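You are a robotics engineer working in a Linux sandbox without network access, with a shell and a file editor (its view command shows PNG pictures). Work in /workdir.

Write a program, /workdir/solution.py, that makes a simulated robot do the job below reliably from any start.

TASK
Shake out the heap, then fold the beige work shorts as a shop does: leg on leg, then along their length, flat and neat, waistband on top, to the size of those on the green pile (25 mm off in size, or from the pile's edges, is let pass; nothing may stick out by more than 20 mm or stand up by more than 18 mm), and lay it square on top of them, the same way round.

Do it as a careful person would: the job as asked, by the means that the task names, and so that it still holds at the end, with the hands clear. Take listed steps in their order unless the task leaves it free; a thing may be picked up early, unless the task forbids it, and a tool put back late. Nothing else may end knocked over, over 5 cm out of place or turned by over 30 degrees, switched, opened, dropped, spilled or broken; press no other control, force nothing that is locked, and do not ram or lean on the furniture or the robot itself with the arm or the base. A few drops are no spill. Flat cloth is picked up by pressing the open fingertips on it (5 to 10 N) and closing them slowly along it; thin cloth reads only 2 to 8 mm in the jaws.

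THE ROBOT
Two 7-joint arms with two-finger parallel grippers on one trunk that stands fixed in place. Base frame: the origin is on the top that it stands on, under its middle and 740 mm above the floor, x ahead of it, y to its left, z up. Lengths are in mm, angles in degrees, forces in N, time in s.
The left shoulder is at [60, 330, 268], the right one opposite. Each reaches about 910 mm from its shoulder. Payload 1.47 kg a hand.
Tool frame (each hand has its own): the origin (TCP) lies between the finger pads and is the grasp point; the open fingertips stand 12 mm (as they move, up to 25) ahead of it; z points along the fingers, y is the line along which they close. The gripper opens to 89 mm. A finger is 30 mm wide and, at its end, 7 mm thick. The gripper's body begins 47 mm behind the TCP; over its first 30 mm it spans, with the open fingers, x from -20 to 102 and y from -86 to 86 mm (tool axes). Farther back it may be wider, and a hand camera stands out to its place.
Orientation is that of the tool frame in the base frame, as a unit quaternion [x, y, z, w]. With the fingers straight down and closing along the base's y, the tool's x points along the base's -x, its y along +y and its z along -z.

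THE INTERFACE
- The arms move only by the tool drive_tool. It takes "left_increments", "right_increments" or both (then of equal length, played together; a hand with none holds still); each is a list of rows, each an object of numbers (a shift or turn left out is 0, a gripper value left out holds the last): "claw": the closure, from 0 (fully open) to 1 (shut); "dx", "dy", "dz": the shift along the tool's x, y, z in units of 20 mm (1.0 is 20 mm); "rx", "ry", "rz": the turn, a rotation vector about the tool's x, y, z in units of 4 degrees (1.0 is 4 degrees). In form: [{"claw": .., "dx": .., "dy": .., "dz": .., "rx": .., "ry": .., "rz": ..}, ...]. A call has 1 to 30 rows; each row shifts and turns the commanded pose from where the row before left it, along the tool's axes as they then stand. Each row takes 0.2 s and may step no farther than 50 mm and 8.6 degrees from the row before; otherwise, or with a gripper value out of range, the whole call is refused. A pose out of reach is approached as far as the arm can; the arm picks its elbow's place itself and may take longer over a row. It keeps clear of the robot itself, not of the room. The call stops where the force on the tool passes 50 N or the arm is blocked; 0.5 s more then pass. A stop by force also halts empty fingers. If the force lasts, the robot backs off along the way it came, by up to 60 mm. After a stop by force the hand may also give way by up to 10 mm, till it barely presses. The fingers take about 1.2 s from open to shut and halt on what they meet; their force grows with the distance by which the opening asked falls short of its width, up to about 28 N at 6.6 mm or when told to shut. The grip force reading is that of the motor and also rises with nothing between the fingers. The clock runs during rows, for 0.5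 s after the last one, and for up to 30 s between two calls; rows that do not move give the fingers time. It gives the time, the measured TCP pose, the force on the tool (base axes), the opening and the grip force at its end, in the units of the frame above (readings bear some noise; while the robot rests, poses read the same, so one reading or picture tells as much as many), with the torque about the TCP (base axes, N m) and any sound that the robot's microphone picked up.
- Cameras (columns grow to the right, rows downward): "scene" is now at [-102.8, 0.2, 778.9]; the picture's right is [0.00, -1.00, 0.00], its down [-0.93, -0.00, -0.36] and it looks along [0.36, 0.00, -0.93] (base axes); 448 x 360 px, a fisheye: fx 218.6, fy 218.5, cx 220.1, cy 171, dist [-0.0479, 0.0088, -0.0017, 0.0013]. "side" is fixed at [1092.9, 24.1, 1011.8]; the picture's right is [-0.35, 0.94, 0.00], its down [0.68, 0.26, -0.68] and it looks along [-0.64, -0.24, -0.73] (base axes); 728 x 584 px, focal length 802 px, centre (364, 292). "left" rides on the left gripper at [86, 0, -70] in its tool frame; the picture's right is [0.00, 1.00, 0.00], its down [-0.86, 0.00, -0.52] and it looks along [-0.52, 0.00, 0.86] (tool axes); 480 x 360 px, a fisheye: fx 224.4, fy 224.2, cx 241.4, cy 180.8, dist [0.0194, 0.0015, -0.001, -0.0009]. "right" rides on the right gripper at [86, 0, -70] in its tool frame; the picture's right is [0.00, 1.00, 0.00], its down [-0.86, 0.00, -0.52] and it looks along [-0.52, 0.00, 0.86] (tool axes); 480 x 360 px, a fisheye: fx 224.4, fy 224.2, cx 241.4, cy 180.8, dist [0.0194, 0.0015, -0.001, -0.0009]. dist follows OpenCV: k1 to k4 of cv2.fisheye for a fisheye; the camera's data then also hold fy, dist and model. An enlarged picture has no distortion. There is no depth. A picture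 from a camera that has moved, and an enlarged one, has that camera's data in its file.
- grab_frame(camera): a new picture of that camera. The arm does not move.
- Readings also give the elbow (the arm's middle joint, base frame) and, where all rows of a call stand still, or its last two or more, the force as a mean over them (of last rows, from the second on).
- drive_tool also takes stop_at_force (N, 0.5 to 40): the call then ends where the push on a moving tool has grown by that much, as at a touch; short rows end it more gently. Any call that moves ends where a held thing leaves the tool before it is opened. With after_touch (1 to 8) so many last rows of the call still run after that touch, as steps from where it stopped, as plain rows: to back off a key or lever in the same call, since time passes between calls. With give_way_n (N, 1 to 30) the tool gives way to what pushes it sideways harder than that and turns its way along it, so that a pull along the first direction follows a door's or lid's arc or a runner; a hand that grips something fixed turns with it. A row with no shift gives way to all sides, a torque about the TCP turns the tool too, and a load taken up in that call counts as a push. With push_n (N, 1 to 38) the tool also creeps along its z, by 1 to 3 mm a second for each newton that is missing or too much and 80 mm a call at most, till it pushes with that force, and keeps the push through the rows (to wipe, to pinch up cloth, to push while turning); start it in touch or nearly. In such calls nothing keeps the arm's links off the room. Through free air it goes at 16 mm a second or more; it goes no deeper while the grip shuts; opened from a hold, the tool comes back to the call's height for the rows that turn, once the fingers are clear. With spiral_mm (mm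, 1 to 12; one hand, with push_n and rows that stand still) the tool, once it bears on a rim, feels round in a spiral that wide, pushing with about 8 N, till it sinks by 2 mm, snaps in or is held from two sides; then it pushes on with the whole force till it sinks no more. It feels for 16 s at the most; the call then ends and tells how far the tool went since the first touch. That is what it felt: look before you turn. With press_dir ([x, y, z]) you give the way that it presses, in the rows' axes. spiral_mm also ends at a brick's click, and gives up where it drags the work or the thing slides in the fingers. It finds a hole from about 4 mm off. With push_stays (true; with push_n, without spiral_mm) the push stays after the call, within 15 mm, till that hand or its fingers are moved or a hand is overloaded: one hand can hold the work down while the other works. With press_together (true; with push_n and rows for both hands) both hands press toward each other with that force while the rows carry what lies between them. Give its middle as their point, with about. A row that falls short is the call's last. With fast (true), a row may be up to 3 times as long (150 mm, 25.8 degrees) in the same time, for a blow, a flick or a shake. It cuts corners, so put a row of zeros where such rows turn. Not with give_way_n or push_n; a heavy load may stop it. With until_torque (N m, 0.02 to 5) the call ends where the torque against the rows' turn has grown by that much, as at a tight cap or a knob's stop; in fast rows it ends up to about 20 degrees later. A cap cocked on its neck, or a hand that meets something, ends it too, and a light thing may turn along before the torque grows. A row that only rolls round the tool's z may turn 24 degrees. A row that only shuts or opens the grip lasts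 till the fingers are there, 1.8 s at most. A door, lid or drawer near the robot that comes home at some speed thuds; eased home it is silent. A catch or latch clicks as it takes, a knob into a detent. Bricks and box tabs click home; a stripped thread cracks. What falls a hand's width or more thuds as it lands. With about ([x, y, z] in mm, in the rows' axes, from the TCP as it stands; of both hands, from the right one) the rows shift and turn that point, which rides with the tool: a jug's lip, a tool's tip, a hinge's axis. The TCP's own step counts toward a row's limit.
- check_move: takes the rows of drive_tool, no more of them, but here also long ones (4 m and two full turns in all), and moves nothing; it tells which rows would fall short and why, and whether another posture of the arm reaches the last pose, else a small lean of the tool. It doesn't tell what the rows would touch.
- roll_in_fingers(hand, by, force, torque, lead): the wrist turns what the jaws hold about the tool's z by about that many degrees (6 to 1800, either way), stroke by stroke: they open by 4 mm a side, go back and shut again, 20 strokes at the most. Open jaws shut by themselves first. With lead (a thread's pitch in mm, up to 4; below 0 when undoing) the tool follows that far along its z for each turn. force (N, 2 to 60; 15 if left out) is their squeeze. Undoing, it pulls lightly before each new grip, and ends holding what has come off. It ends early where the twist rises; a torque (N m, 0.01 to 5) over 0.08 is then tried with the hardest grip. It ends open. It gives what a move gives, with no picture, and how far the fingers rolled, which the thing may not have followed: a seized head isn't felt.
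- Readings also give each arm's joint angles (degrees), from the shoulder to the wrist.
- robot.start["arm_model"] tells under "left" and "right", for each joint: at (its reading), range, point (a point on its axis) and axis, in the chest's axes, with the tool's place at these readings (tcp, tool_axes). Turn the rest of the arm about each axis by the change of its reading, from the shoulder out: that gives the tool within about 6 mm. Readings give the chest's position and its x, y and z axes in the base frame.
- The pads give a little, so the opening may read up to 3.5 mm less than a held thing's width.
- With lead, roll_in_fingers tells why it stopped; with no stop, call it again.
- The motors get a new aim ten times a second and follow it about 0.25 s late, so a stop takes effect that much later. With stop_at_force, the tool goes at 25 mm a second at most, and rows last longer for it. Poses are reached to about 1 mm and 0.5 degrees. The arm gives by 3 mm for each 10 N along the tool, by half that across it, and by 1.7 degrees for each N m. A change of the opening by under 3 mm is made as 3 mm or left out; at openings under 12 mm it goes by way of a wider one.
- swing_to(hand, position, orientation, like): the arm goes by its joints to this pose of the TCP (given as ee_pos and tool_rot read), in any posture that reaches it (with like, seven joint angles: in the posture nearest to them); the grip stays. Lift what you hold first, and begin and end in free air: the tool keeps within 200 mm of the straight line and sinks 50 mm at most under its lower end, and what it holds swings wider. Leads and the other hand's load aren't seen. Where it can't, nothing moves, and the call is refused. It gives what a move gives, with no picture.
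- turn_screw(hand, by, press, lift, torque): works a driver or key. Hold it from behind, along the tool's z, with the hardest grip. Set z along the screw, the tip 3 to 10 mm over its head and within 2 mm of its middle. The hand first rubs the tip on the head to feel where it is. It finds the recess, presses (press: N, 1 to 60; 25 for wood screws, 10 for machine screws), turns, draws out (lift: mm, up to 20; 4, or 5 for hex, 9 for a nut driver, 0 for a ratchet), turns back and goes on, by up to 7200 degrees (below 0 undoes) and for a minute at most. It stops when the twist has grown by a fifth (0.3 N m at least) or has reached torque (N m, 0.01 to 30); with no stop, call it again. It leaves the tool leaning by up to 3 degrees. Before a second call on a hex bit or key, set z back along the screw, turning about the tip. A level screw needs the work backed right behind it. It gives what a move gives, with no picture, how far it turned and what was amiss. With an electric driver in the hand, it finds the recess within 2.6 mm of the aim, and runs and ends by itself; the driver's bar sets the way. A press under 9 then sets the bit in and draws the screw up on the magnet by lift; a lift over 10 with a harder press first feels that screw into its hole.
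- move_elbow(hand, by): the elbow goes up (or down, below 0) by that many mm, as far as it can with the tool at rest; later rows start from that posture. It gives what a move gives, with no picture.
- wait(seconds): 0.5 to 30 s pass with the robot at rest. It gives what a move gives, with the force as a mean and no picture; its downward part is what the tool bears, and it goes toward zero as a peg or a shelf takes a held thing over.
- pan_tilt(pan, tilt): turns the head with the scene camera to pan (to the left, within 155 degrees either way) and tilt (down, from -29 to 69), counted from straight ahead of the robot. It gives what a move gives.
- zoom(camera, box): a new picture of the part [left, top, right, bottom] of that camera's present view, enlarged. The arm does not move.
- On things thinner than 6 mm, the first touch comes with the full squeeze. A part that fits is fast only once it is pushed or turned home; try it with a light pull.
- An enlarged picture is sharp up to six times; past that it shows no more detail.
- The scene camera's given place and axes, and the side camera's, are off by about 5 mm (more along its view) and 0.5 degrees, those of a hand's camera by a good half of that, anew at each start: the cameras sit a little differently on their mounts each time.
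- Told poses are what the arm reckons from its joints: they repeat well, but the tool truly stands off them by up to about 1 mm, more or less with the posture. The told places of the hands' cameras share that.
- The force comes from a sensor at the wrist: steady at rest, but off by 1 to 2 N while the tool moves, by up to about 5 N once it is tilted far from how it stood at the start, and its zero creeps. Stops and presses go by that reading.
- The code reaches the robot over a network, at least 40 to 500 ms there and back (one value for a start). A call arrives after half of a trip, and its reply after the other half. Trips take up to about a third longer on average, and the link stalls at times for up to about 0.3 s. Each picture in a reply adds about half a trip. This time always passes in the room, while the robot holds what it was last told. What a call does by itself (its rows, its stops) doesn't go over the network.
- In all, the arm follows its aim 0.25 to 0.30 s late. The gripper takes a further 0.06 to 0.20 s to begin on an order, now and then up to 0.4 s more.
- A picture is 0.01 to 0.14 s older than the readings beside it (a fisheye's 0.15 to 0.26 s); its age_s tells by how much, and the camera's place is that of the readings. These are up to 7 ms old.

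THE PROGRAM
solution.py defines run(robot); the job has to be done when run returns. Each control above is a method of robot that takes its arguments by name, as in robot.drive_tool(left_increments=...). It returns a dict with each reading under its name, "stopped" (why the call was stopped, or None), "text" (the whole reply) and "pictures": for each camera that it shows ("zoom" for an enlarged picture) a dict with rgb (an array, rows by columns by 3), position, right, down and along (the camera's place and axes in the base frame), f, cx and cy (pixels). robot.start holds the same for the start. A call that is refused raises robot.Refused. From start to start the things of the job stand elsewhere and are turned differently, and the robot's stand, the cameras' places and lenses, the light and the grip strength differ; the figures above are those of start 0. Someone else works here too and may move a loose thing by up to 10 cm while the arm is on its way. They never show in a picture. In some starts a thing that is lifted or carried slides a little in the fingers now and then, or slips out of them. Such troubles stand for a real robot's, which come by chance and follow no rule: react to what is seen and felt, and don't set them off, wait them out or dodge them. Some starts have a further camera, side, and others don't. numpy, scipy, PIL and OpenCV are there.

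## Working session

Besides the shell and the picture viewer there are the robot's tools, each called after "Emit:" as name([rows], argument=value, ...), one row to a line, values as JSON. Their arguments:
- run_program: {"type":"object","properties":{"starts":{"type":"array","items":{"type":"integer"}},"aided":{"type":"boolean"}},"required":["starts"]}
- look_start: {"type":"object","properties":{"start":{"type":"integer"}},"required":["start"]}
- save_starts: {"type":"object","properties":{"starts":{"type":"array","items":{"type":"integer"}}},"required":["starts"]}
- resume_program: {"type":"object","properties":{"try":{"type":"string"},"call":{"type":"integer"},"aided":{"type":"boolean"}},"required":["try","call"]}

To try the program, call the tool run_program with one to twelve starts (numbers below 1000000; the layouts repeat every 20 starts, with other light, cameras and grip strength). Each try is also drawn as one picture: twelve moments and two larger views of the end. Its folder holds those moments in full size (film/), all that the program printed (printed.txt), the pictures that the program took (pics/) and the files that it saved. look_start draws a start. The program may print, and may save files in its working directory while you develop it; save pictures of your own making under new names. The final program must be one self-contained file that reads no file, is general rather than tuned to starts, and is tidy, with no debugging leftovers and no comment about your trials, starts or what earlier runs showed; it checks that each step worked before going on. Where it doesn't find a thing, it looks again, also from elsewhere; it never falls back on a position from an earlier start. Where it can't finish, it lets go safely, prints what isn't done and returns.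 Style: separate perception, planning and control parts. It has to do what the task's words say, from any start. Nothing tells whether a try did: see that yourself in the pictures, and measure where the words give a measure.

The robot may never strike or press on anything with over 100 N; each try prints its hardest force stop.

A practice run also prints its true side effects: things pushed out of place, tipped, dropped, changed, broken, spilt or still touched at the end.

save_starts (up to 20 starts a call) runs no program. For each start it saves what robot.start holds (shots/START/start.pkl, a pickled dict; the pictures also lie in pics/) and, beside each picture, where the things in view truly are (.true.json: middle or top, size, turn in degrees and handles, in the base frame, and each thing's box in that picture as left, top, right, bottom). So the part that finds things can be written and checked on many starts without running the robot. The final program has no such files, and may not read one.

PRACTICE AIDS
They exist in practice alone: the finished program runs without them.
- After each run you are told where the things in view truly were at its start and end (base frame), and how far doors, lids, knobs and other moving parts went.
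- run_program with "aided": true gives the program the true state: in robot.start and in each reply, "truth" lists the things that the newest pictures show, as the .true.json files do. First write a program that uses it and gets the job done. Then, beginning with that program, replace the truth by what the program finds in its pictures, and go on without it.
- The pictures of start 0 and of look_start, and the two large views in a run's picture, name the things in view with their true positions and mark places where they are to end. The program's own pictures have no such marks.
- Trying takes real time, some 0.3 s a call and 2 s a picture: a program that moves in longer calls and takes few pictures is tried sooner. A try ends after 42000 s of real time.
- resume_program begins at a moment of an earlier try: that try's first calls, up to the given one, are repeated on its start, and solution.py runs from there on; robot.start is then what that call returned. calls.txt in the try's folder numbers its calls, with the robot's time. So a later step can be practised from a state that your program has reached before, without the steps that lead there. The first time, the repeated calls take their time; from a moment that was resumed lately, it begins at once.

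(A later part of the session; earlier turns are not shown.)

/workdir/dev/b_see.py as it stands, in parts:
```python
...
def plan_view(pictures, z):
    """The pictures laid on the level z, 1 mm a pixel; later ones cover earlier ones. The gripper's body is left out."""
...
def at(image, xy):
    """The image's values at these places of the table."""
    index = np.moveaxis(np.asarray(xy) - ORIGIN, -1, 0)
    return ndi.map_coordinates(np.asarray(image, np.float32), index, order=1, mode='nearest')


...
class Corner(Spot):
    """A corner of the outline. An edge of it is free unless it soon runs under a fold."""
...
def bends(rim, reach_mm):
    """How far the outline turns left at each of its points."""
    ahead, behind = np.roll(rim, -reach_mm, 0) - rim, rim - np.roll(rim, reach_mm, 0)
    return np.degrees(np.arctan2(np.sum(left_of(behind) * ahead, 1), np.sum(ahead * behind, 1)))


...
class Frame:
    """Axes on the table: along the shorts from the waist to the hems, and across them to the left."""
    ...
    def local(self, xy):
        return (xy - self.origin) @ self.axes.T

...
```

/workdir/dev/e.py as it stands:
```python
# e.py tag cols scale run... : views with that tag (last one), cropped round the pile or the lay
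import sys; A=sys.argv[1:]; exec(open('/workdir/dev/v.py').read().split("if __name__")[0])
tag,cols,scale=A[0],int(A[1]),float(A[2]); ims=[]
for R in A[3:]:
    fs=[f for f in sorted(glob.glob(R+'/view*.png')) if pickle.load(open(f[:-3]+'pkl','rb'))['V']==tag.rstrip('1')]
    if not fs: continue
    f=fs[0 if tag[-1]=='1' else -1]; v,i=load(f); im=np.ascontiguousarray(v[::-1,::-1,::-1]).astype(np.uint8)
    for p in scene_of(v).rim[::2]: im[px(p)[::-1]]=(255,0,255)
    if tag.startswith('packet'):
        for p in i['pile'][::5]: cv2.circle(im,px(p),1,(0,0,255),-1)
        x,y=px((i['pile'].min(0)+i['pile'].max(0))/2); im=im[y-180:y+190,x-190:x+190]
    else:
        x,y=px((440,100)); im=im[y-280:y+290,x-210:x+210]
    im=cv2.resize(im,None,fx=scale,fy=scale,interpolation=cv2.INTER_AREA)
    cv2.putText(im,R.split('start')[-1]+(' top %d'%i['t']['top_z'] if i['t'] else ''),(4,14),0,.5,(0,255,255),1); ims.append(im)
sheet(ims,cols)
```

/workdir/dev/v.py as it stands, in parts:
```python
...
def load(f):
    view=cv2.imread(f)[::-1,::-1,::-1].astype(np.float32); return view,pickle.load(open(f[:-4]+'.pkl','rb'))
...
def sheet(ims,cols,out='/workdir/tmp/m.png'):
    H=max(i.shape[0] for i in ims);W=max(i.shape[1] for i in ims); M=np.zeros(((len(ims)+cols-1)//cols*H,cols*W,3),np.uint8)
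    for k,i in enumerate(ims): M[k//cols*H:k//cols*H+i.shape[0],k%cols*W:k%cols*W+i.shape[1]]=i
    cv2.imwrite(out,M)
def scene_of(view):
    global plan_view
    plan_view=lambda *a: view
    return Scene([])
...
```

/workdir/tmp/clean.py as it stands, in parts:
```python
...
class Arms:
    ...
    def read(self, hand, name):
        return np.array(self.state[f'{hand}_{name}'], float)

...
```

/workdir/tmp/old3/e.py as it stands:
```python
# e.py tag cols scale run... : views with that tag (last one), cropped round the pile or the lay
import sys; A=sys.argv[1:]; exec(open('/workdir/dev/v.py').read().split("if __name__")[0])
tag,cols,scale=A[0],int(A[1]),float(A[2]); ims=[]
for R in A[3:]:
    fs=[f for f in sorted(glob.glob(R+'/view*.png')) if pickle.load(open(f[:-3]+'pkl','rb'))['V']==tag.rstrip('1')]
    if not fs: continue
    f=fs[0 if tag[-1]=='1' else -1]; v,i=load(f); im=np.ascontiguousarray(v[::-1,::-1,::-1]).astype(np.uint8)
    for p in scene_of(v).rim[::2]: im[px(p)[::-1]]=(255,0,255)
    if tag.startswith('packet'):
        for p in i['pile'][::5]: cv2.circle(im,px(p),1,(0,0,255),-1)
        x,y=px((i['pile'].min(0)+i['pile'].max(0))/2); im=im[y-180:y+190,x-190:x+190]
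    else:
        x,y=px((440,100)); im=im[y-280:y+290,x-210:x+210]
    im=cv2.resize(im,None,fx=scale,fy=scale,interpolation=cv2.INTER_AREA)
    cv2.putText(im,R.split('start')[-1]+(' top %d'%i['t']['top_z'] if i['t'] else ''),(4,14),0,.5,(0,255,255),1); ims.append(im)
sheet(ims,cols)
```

```bash
cd /workdir; cat > tmp/t_bl.py <<'EOF'
import sys; sys.argv=['']; __name__='x'
exec(open('/workdir/dev/v.py').read()); log=lambda *a:None
out=[]
for f in sorted(glob.glob('runs/03[3-7]_start*/view01.png')+glob.glob('runs/05[13]_start*/view01.png')):
    view,i=load(f); sc=scene_of(view); W=np.array(i['t']['own_corners'])[:,:2]; row=[]
    bend=bends(sc.rim,18); idx=np.flatnonzero((bend>35)&(bend==ndi.maximum_filter1d(bend,41,mode='wrap')))
    for k in idx:
        c=Corner(sc.rim,k); o=min(i['corners'],key=lambda o:np.linalg.norm(o['tip']-c.tip))
        if np.linalg.norm(o['tip']-c.tip)>6: continue
        w=(k+np.arange(-4,5))%len(sc.rim); 
        row.append((np.linalg.norm(W[3]-c.tip)<26,o.get('stitches',0),c.angle,bends(sc.rim,4)[w].max(),bends(sc.rim,7)[w].max(),bend[k]))
    out.append((f,np.array(row,float)))
pickle.dump(out,open('tmp/bl.pkl','wb'))
EOF
python3 tmp/t_bl.py; python3 - <<'EOF'
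import pickle,numpy as np
np.set_printoptions(precision=1,suppress=True,linewidth=200)
O=pickle.load(open('tmp/bl.pkl','rb')); A=np.vstack([r for f,r in O]); T=A[A[:,0]>0]
print(len(O),len(T)); print('true pct',np.percentile(T[:,1:],[0,5,50,95,100],axis=0).T)
def ev(name,m):
    M=[(m(r)[r[:,0]>0].max(initial=-99)-m(r)[r[:,0]==0].max(),f[5:-11]) for f,r in O]; M.sort(); print(name,[(round(a,1),b) for a,b in M[:7]],'median',np.median([a for a,b in M]))
ev('now',lambda r:np.minimum(r[:,1],30)-np.maximum(0,r[:,2]-95))
ev('cap10',lambda r:np.minimum(r[:,1],10)-np.maximum(0,r[:,2]-97))
for k in (3,4): 
  for t in np.percentile(T[:,k],[5,20,50]): ev('b%d %.0f'%(k,t),lambda r:np.minimum(r[:,1],30)-np.maximum(0,r[:,2]-98)-.7*np.maximum(0,t-r[:,k]))
F=A[(A[:,0]==0)&(A[:,1]-np.maximum(0,A[:,2]-95)>3.5)]; print(F)
EOF
```

```text
78 78
true pct [[  4.3   6.6  10.1  14.7  17. ]
 [ 87.3  90.4  94.2  98.5 100.5]
 [ 32.9  33.9  40.2  46.   48.3]
 [ 49.2  50.7  56.1  60.7  62.2]
 [ 70.3  71.4  74.7  77.5  78.1]]
now [(np.float64(-0.2), '035_start65'), (np.float64(-0.2), '053_start126'), (np.float64(0.9), '035_start67'), (np.float64(2.1), '053_start124'), (np.float64(2.4), '053_start128'), (np.float64(3.4), '036_start84'), (np.float64(3.5), '053_start130')] median 8.319077280222992
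cap10 [(np.float64(-0.2), '035_start65'), (np.float64(0.8), '053_start124'), (np.float64(1.0), '035_start67'), (np.float64(1.2), '036_start94'), (np.float64(2.1), '053_start130'), (np.float64(3.0), '053_start128'), (np.float64(3.1), '033_start29')] median 6.549162940875419
b3 34 [(np.float64(3.0), '053_start126'), (np.float64(5.1), '053_start124'), (np.float64(5.5), '035_start67'), (np.float64(7.3), '037_start106'), (np.float64(7.6), '035_start65'), (np.float64(7.9), '036_start93'), (np.float64(8.5), '036_start84')] median 12.87634581608068
b3 37 [(np.float64(4.2), '053_start126'), (np.float64(5.4), '053_start124'), (np.float64(7.6), '035_start67'), (np.float64(8.7), '037_start114'), (np.float64(9.4), '037_start106'), (np.float64(9.7), '035_start65'), (np.float64(10.0), '036_start93')] median 14.564609812518297
b3 40 [(np.float64(4.2), '053_start126'), (np.float64(7.7), '053_start124'), (np.float64(9.8), '037_start106'), (np.float64(9.9), '035_start67'), (np.float64(10.0), '037_start114'), (np.float64(10.5), '036_start85'), (np.float64(10.5), '035_start79')] median 16.319612643408398
b4 51 [(np.float64(4.8), '053_start126'), (np.float64(6.9), '053_start124'), (np.float64(8.3), '035_start65'), (np.float64(8.6), '035_start67'), (np.float64(8.7), '037_start114'), (np.float64(9.8), '036_start84'), (np.float64(10.1), '037_start106')] median 14.819178641115816
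b4 53 [(np.float64(4.8), '053_start126'), (np.float64(8.8), '053_start124'), (np.float64(9.3), '037_start114'), (np.float64(10.2), '035_start65'), (np.float64(10.3), '037_start106'), (np.float64(10.5), '035_start67'), (np.float64(11.7), '036_start84')] median 16.526124388604696
b4 56 [(np.float64(4.8), '053_start126'), (np.float64(9.0), '053_start124'), (np.float64(10.3), '037_start106'), (np.float64(11.2), '037_start114'), (np.float64(12.0), '035_start65'), (np.float64(12.4), '035_start67'), (np.float64(13.0), '036_start84')] median 17.499362270549227
[[  0.    5.2  95.9  26.1  42.6  63.1]
 [  0.   22.3 112.5  19.5  32.5  55.2]
 [  0.    5.8  93.9  20.9  39.2  65.3]
 [  0.    4.1  94.7  27.   40.1  67.9]
 [  0.    7.6  97.8  21.9  37.1  60.9]
 [  0.    6.9  94.9  27.6  39.8  67.2]
 [  0.    6.2  94.9  27.3  38.2  66.8]
 [  0.    5.1  95.2  24.9  42.3  62.8]
 [  0.    3.8  84.6  32.5  45.2  76.1]
 [  0.   26.  115.   18.3  29.   52.9]
 [  0.    4.9  95.6  27.1  40.1  67.6]
 [  0.    4.9  95.9  24.8  39.5  68.4]
 [  0.    7.7  94.9  19.4  35.6  65.7]
 [  0.    4.4  95.4  24.6  37.6  67.5]
 [  0.   20.  110.2  28.5  41.2  59.3]
 [  0.    6.   97.3  24.9  41.   68. ]
 [  0.    5.6  92.7  36.6  48.1  70.8]
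 [  0.   25.  116.1  25.4  34.3  53.6]
 [  0.   17.  100.2  25.6  39.4  64.6]
 [  0.    5.7  94.9  25.4  37.4  67.3]
 [  0.    5.9  96.3  20.8  34.9  67.3]]
```

```bash
cd /workdir; sed -i 's/bends(sc.rim,7)/bends(sc.rim,8)/' tmp/t_bl.py; python3 tmp/t_bl.py; python3 - <<'EOF'
import pickle,numpy as np
np.set_printoptions(precision=1,suppress=True,linewidth=200)
O=pickle.load(open('tmp/bl.pkl','rb')); A=np.vstack([r for f,r in O]); T=A[A[:,0]>0]
print('true pct',np.percentile(T[:,4],[0,5,50,95,100],axis=0).T)
def ev(name,m):
    M=[(m(r)[r[:,0]>0].max(initial=-99)-m(r)[r[:,0]==0].max(),f[5:-11]) for f,r in O]; M.sort(); print(name,[('%.1f'%a,b) for a,b in M[:5]],'median',np.median([a for a,b in M]))
for t in (55,58,61):
  for a in (95,98): ev('%d %d'%(t,a),lambda r:np.minimum(r[:,1],30)-np.maximum(0,r[:,2]-a)-np.maximum(0,t-r[:,4]))
print([r for f,r in O if '126' in f][0])
EOF
python3 dev/e.py half 4 0.7 runs/053_start{121,122,124,125,127,128,129,130,131,132,133}; grep -h "^half" runs/053_start{121,122,124,125,127,128,129,130,131,132,133}/log.txt | sed 's/\. / /g; s/  */ /g' | cut -c1-200
```

```text
true pct [52.5 54.4 59.3 63.8 65.2]
55 95 [('6.4', '053_start124'), ('7.3', '037_start114'), ('7.5', '035_start65'), ('8.4', '037_start106'), ('10.9', '053_start126')] median 19.856675687976676
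55 98 [('8.2', '053_start126'), ('8.7', '037_start114'), ('9.4', '053_start124'), ('9.8', '035_start65'), ('11.4', '037_start106')] median 18.52389578638802
58 95 [('7.7', '053_start124'), ('8.4', '037_start106'), ('9.4', '037_start114'), ('10.5', '035_start65'), ('10.9', '053_start126')] median 22.128977077020473
58 98 [('8.2', '053_start126'), ('10.7', '053_start124'), ('10.8', '037_start114'), ('11.4', '037_start106'), ('12.8', '035_start65')] median 20.721120687907664
61 95 [('7.7', '053_start124'), ('8.4', '037_start106'), ('10.9', '053_start126'), ('12.4', '037_start114'), ('12.5', '035_start65')] median 23.237116161545785
61 98 [('8.2', '053_start126'), ('10.7', '053_start124'), ('11.4', '037_start106'), ('13.8', '037_start114'), ('14.8', '035_start65')] median 22.29203486561627
[[  0.    1.9  83.7  30.6  51.1  78.3]
 [  0.   17.  100.2  25.6  43.   64.6]
 [  0.   10.6 113.5  23.2  35.6  54.9]
 [  0.    2.7  94.   28.2  42.6  68. ]
 [  0.    6.6 117.9  27.8  44.4  42.6]
 [  0.   22.7 117.   26.7  40.3  54.6]
 [  1.   12.   95.3  35.7  54.   71.5]]
half right [11 11 11 10 10 11 11 11 10 11 13 20 26 29 29 25.] left [11 4 2 4 4 4 4 3 3 2 2 2 4 3 -0 -1.] near -7.932568118386293
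half right [ 8 8 7 5 4 3 3 2 2 0 0 1 5 16 20.] left [6 6 7 6 7 7 7 7 7 7 7 8 8 8 7.] near 1.039849724069306
half right [11 11 11 12 12 14 14 14 15 16 17 18 24 26 24 23 23 23 25 27.] left [10 10 12 12 13 12 13 13 13 12 12 11 14 7 2 5 7 8 9 14.] near -10.190950232235018
half right [12 10 9 9 10 9 9 9 10 9 10 11 15 18 19 21 23 25 28 30.] left [11 13 13 14 13 11 10 10 8 6 4 4 5 0 -4 -1 1 3 3 5.] near -14.0657626622175
half right [12 12 11 12 11 11 11 11 12 10 8 9 9 18 18 18 20 21 22.] left [14 7 8 9 9 8 7 6 5 4 4 4 6 -0 -2 -1 0 1 2.] near 0.08590527045002629
half right [17 17 16 16 16 16 16 16 16 16 16 19 23 24 20 19 20 23 27.] left [25 21 20 20 19 17 17 15 13 13 12 12 13 7 7 9 10 11 10.] near -8.7459442395158
half right [12 12 12 12 12 11 10 9 9 8 7 12 19 23 21 20.] left [14 6 6 6 6 6 5 5 4 3 2 -0 1 1 -2 -1.] near -4.917074018921914
half right [10 9 9 8 7 7 8 8 9 12 13 12 13 14 14 17 22 27 31 35.] left [14 9 9 8 7 5 4 5 5 5 4 5 7 1 -2 -2 -1 -0 3 5.] near -1.758544593153006
half right [ 9 10 9 10 9 9 8 8 8 6 6 7 16 22 22 22 23.] left [8 3 3 3 3 2 2 2 3 3 2 2 3 3 1 1 1.] near -5.992083263090441
half right [20 21 20 21 21 21 21 23 26 29 31 31 41 36 31 27.] left [28 31 29 27 25 21 21 20 19 17 14 11 9 6 1 -0.] near -16.206682673760472
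half right [ 6 5 6 5 4 3 2 2 1 2 4 7 14 19 21 22 21 22 21 21.] left [3 4 4 5 5 5 6 5 5 4 4 4 4 5 2 1 0 1 1 2.] near -11.336883497453341
```

View /workdir/tmp/m.png

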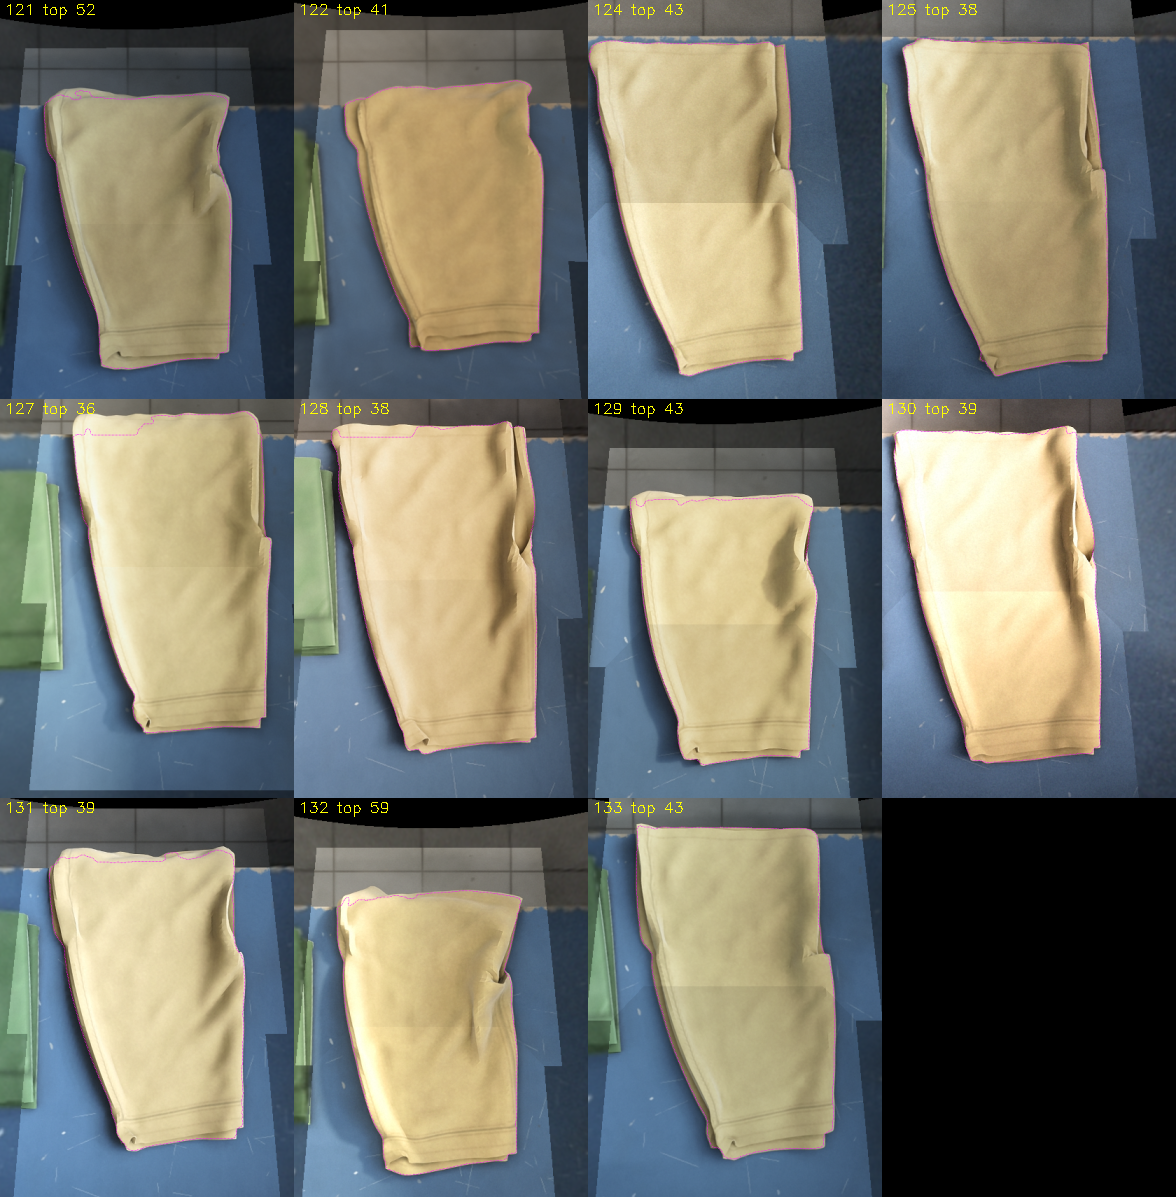

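```bash
cd /workdir; python3 - <<'EOF'
import pickle,glob,numpy as np
np.set_printoptions(precision=0,suppress=True,linewidth=200)
f=sorted(glob.glob('runs/053_start128/view*.pkl'))[-1]; i=pickle.load(open(f,'rb')); print(i['t']); print(i['green'])
f=sorted(glob.glob('runs/053_start127/view*.pkl'))[-1]; i=pickle.load(open(f,'rb')); print(i['t']); print(i['green'])
EOF
cat tmp/t_f2.py; grep -h "^pile" runs/053*/log.txt | awk 'NR%2'
```

```text
{'name': 'beige work shorts', 'centre': [498.0, 404.0, 43.0], 'corners': [[618.0, 291.0, 43.0], [628.0, 566.0, 35.0], [405.0, 521.0, 43.0], [368.0, 283.0, 39.0]], 'top_z': 65.0, 'own_corners': [[483.0, 567.0, 32.0], [405.0, 521.0, 43.0], [407.0, 467.0, 39.0], [353.0, 435.0, 41.0]], 'lies_open': 0.33, 'neck': [377.0, 289.0, 33.0]}
{'name': 'folded green shorts', 'centre': [501.0, 414.0, 24.0], 'size': [317.0, 278.0, 16.0], 'yaw': 93.0, 'tilt': 0, 'foot_top_z': [16.0, 32.0]}
{'name': 'beige work shorts', 'centre': [484.0, 366.0, 42.0], 'corners': [[619.0, 265.0, 44.0], [601.0, 502.0, 37.0], [389.0, 515.0, 42.0], [351.0, 234.0, 38.0]], 'top_z': 62.0, 'own_corners': [[420.0, 522.0, 34.0], [389.0, 515.0, 42.0], [351.0, 423.0, 36.0], [343.0, 394.0, 50.0]], 'lies_open': 0.31, 'neck': [355.0, 240.0, 34.0]}
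{'name': 'folded green shorts', 'centre': [474.0, 388.0, 24.0], 'size': [317.0, 278.0, 16.0], 'yaw': 93.0, 'tilt': 0, 'foot_top_z': [16.0, 32.0]}
import re,glob,os,time
for R in sorted(glob.glob('runs/0*_start*')):
    try: L=open(R+'/log.txt').read().split('\n')
    except: continue
    i=next((k for k,l in enumerate(L) if l.startswith('F2')),None)
    if i is None: continue
    ws=None; tops=[]; miss=0; span=None; F=None; prev=None; conf=[]
    for l in L[i:]:
        if l.startswith('MISS') and not span: miss+=1
        if l.startswith('confirm') and not span: conf.append(re.findall(r'\[[^\]]*\]',l)[-1])
        if l.startswith('span') and not span: span=float(l.split()[1]); ws=re.findall(r' w([\d.]+)',prev)
        if l.startswith('t='):
            m=re.findall(r'[LR](\[[^\]]*\]) F(\[[^\]]*\]) w([\d.]+)',l)
            if span and not F and len(m)==2 and eval(m[0][0])[2]<90: F=[(eval(k[0])[2],k[1]) for k in m]
            prev=l
        m=re.search(r' top ([\d.]+)',l)
        if m and span: tops.append(int(float(m.group(1))))
    src=open(R+'/solution.py').read(); g=re.findall(r"Grip\('right', edges\['right'\][^)]*\)",src)
    print(R[5:],'w',ws,'miss',miss,'span',span and round(span),'tops',tops[:6],F,g[-1][28:] if g else '')
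pile [233.7 314.6] -7.0 [ -0.6  -1.2 273.9 302.6]
pile [261.  269.8] 2.5 [ -0.6  -1.2 273.8 301.2]
pile [341.5 337.7] 5.5 [ -0.6  -1.6 271.3 299.5]
pile [343.2 314.7] -1.5 [ -0.9  -1.2 272.9 300.2]
pile [325.2 249.8] 3.5 [ -0.8  -0.7 273.5 301.6]
pile [335.4 232.1] 1.0 [ -0.6  -0.8 273.7 302.1]
pile [362.6 261.7] 1.0 [ -0.4  -0.8 273.5 302.6]
pile [213.2 328. ] -3.5 [ -0.8  -0.7 272.6 300.7]
pile [333.  316.4] 1.5 [ -0.7  -1.1 275.9 305.1]
pile [284.3 267.7] -1.0 [ -1.   -1.3 273.8 302.7]
pile [265.8 299.5] -1.5 [ -0.9  -1.1 274.9 304.5]
pile [360.6 269.9] 4.0 [ -0.6  -0.8 277.7 305.8]
```

```bash
cd /workdir; cat > tmp/ov.py <<'EOF'
import sys; A=sys.argv[1:]; __name__='x'
exec(open('/workdir/dev/v.py').read()); import json,os
ims=[]
def crop(view,i,beige):
    g=i['green']; F=Frame(np.array(g['centre'][:2]),g['yaw']-90); s=2
    S=np.arange(185,-185,-1/s); xy=F.origin+np.stack(np.meshgrid(S,S,indexing='ij'),-1)@F.axes
    im=np.dstack([at(view[...,k],xy) for k in (2,1,0)]).astype(np.uint8).copy(); P=lambda l:(int((185-l[1])*s),int((185-l[0])*s))
    cv2.rectangle(im,P((139,158.5)),P((-139,-158.5)),(0,0,255),1)
    if beige:
        for p in i['t']['corners']: cv2.circle(im,P(F.local(np.array(p[:2]))),5,(255,0,0),1)
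        for p in i['t']['own_corners']+[i['t']['neck']]: cv2.circle(im,P(F.local(np.array(p[:2]))),2,(0,0,0),-1)
    return im
for R in A:
    view,i=load(sorted(glob.glob(R+'/view*.png'))[-1])
    if R==A[0]:
        Z=sorted(glob.glob(R+'/pics/*.json')); k=[n for n,j in enumerate(Z) if 'left' in j][1]; p=json.load(open(Z[k+1])); p={a:np.array(v) for a,v in p.items()}; p['rgb']=cv2.imread(Z[k+1][:-4]+'png')[...,::-1].copy()
        ims.append(crop(plan_view([p],32),i,0))
    ims.append(crop(view,i,1))
sheet(ims,2)
EOF
python3 tmp/ov.py runs/053_start{127,131,128}
```

```text
(no output)
```

View /workdir/tmp/m.png

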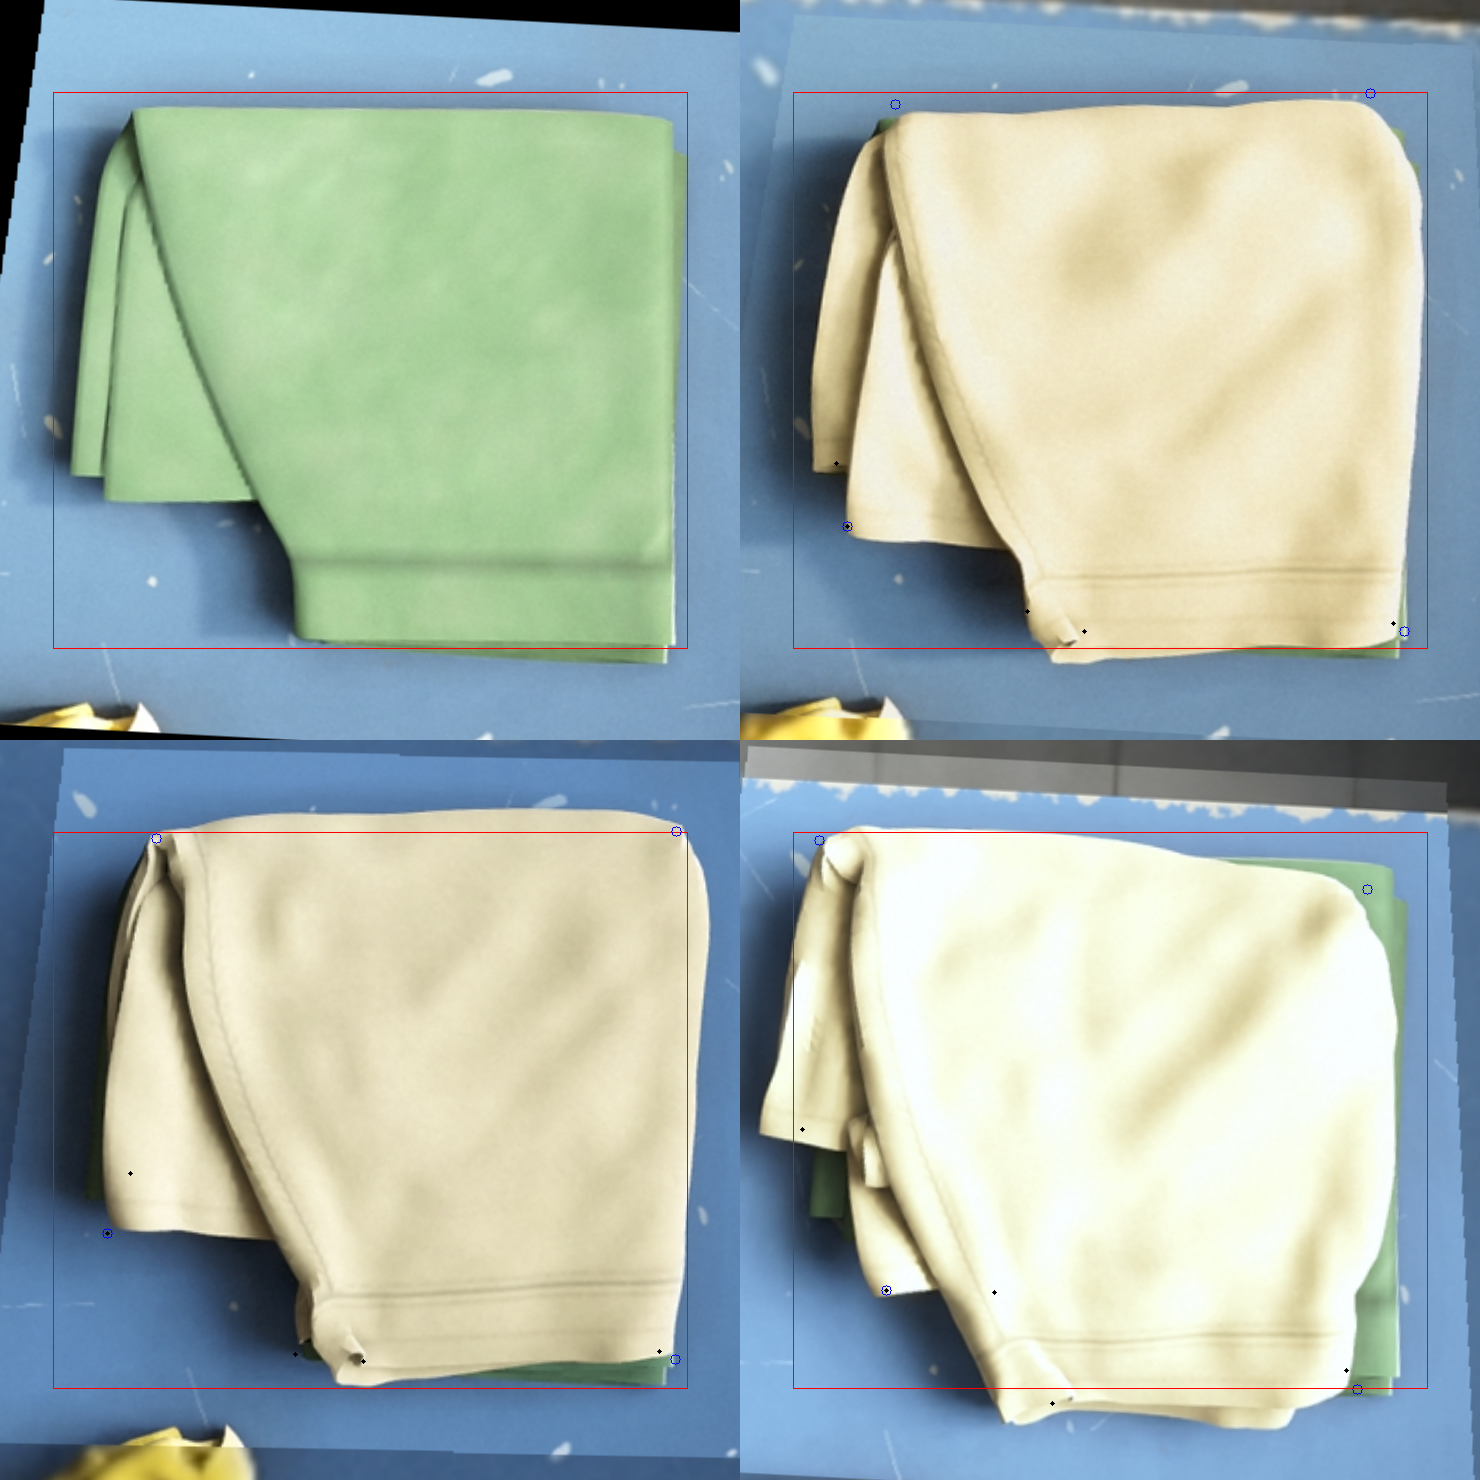

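```bash
cd /workdir; ls; ls dev; wc -l dev/*.py; ls runs | tail -20
```

```text
bak
dev
pics
runs
shots
solution.py
start0
tmp
a_head.py
b_see.py
base0.py
base1.py
c_arms.py
cam.py
ctl.py
d_job.py
e.py
kin.py
lg.sh
m.sh
mk.sh
mock.py
mont.py
see1.py
sh.py
strip.py
t_guard.py
t_kin.py
v.py
x_cal.py
x_exp.py
x_exp037.py
x_f1.py
x_f2.py
x_flip.py
x_p.py
x_p2.py
x_r.py
x_r_old.py
z_debug.py
   235 dev/a_head.py
   412 dev/b_see.py
    69 dev/base0.py
    84 dev/base1.py
   168 dev/c_arms.py
    15 dev/cam.py
   140 dev/ctl.py
   636 dev/d_job.py
    16 dev/e.py
    57 dev/kin.py
    56 dev/mock.py
    13 dev/mont.py
    46 dev/see1.py
    12 dev/sh.py
     5 dev/strip.py
     7 dev/t_guard.py
    12 dev/t_kin.py
    30 dev/v.py
    22 dev/x_cal.py
    13 dev/x_exp.py
    37 dev/x_exp037.py
    23 dev/x_f1.py
    22 dev/x_f2.py
    45 dev/x_flip.py
    24 dev/x_p.py
    24 dev/x_p2.py
    18 dev/x_r.py
    62 dev/x_r_old.py
    51 dev/z_debug.py
  2354 total
050_start116
051_start120
051_start123
051_start135
051_start137
051_start138
051_start139
052_start137
053_start121
053_start122
053_start124
053_start125
053_start126
053_start127
053_start128
053_start129
053_start130
053_start131
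053_start132
053_start133
```

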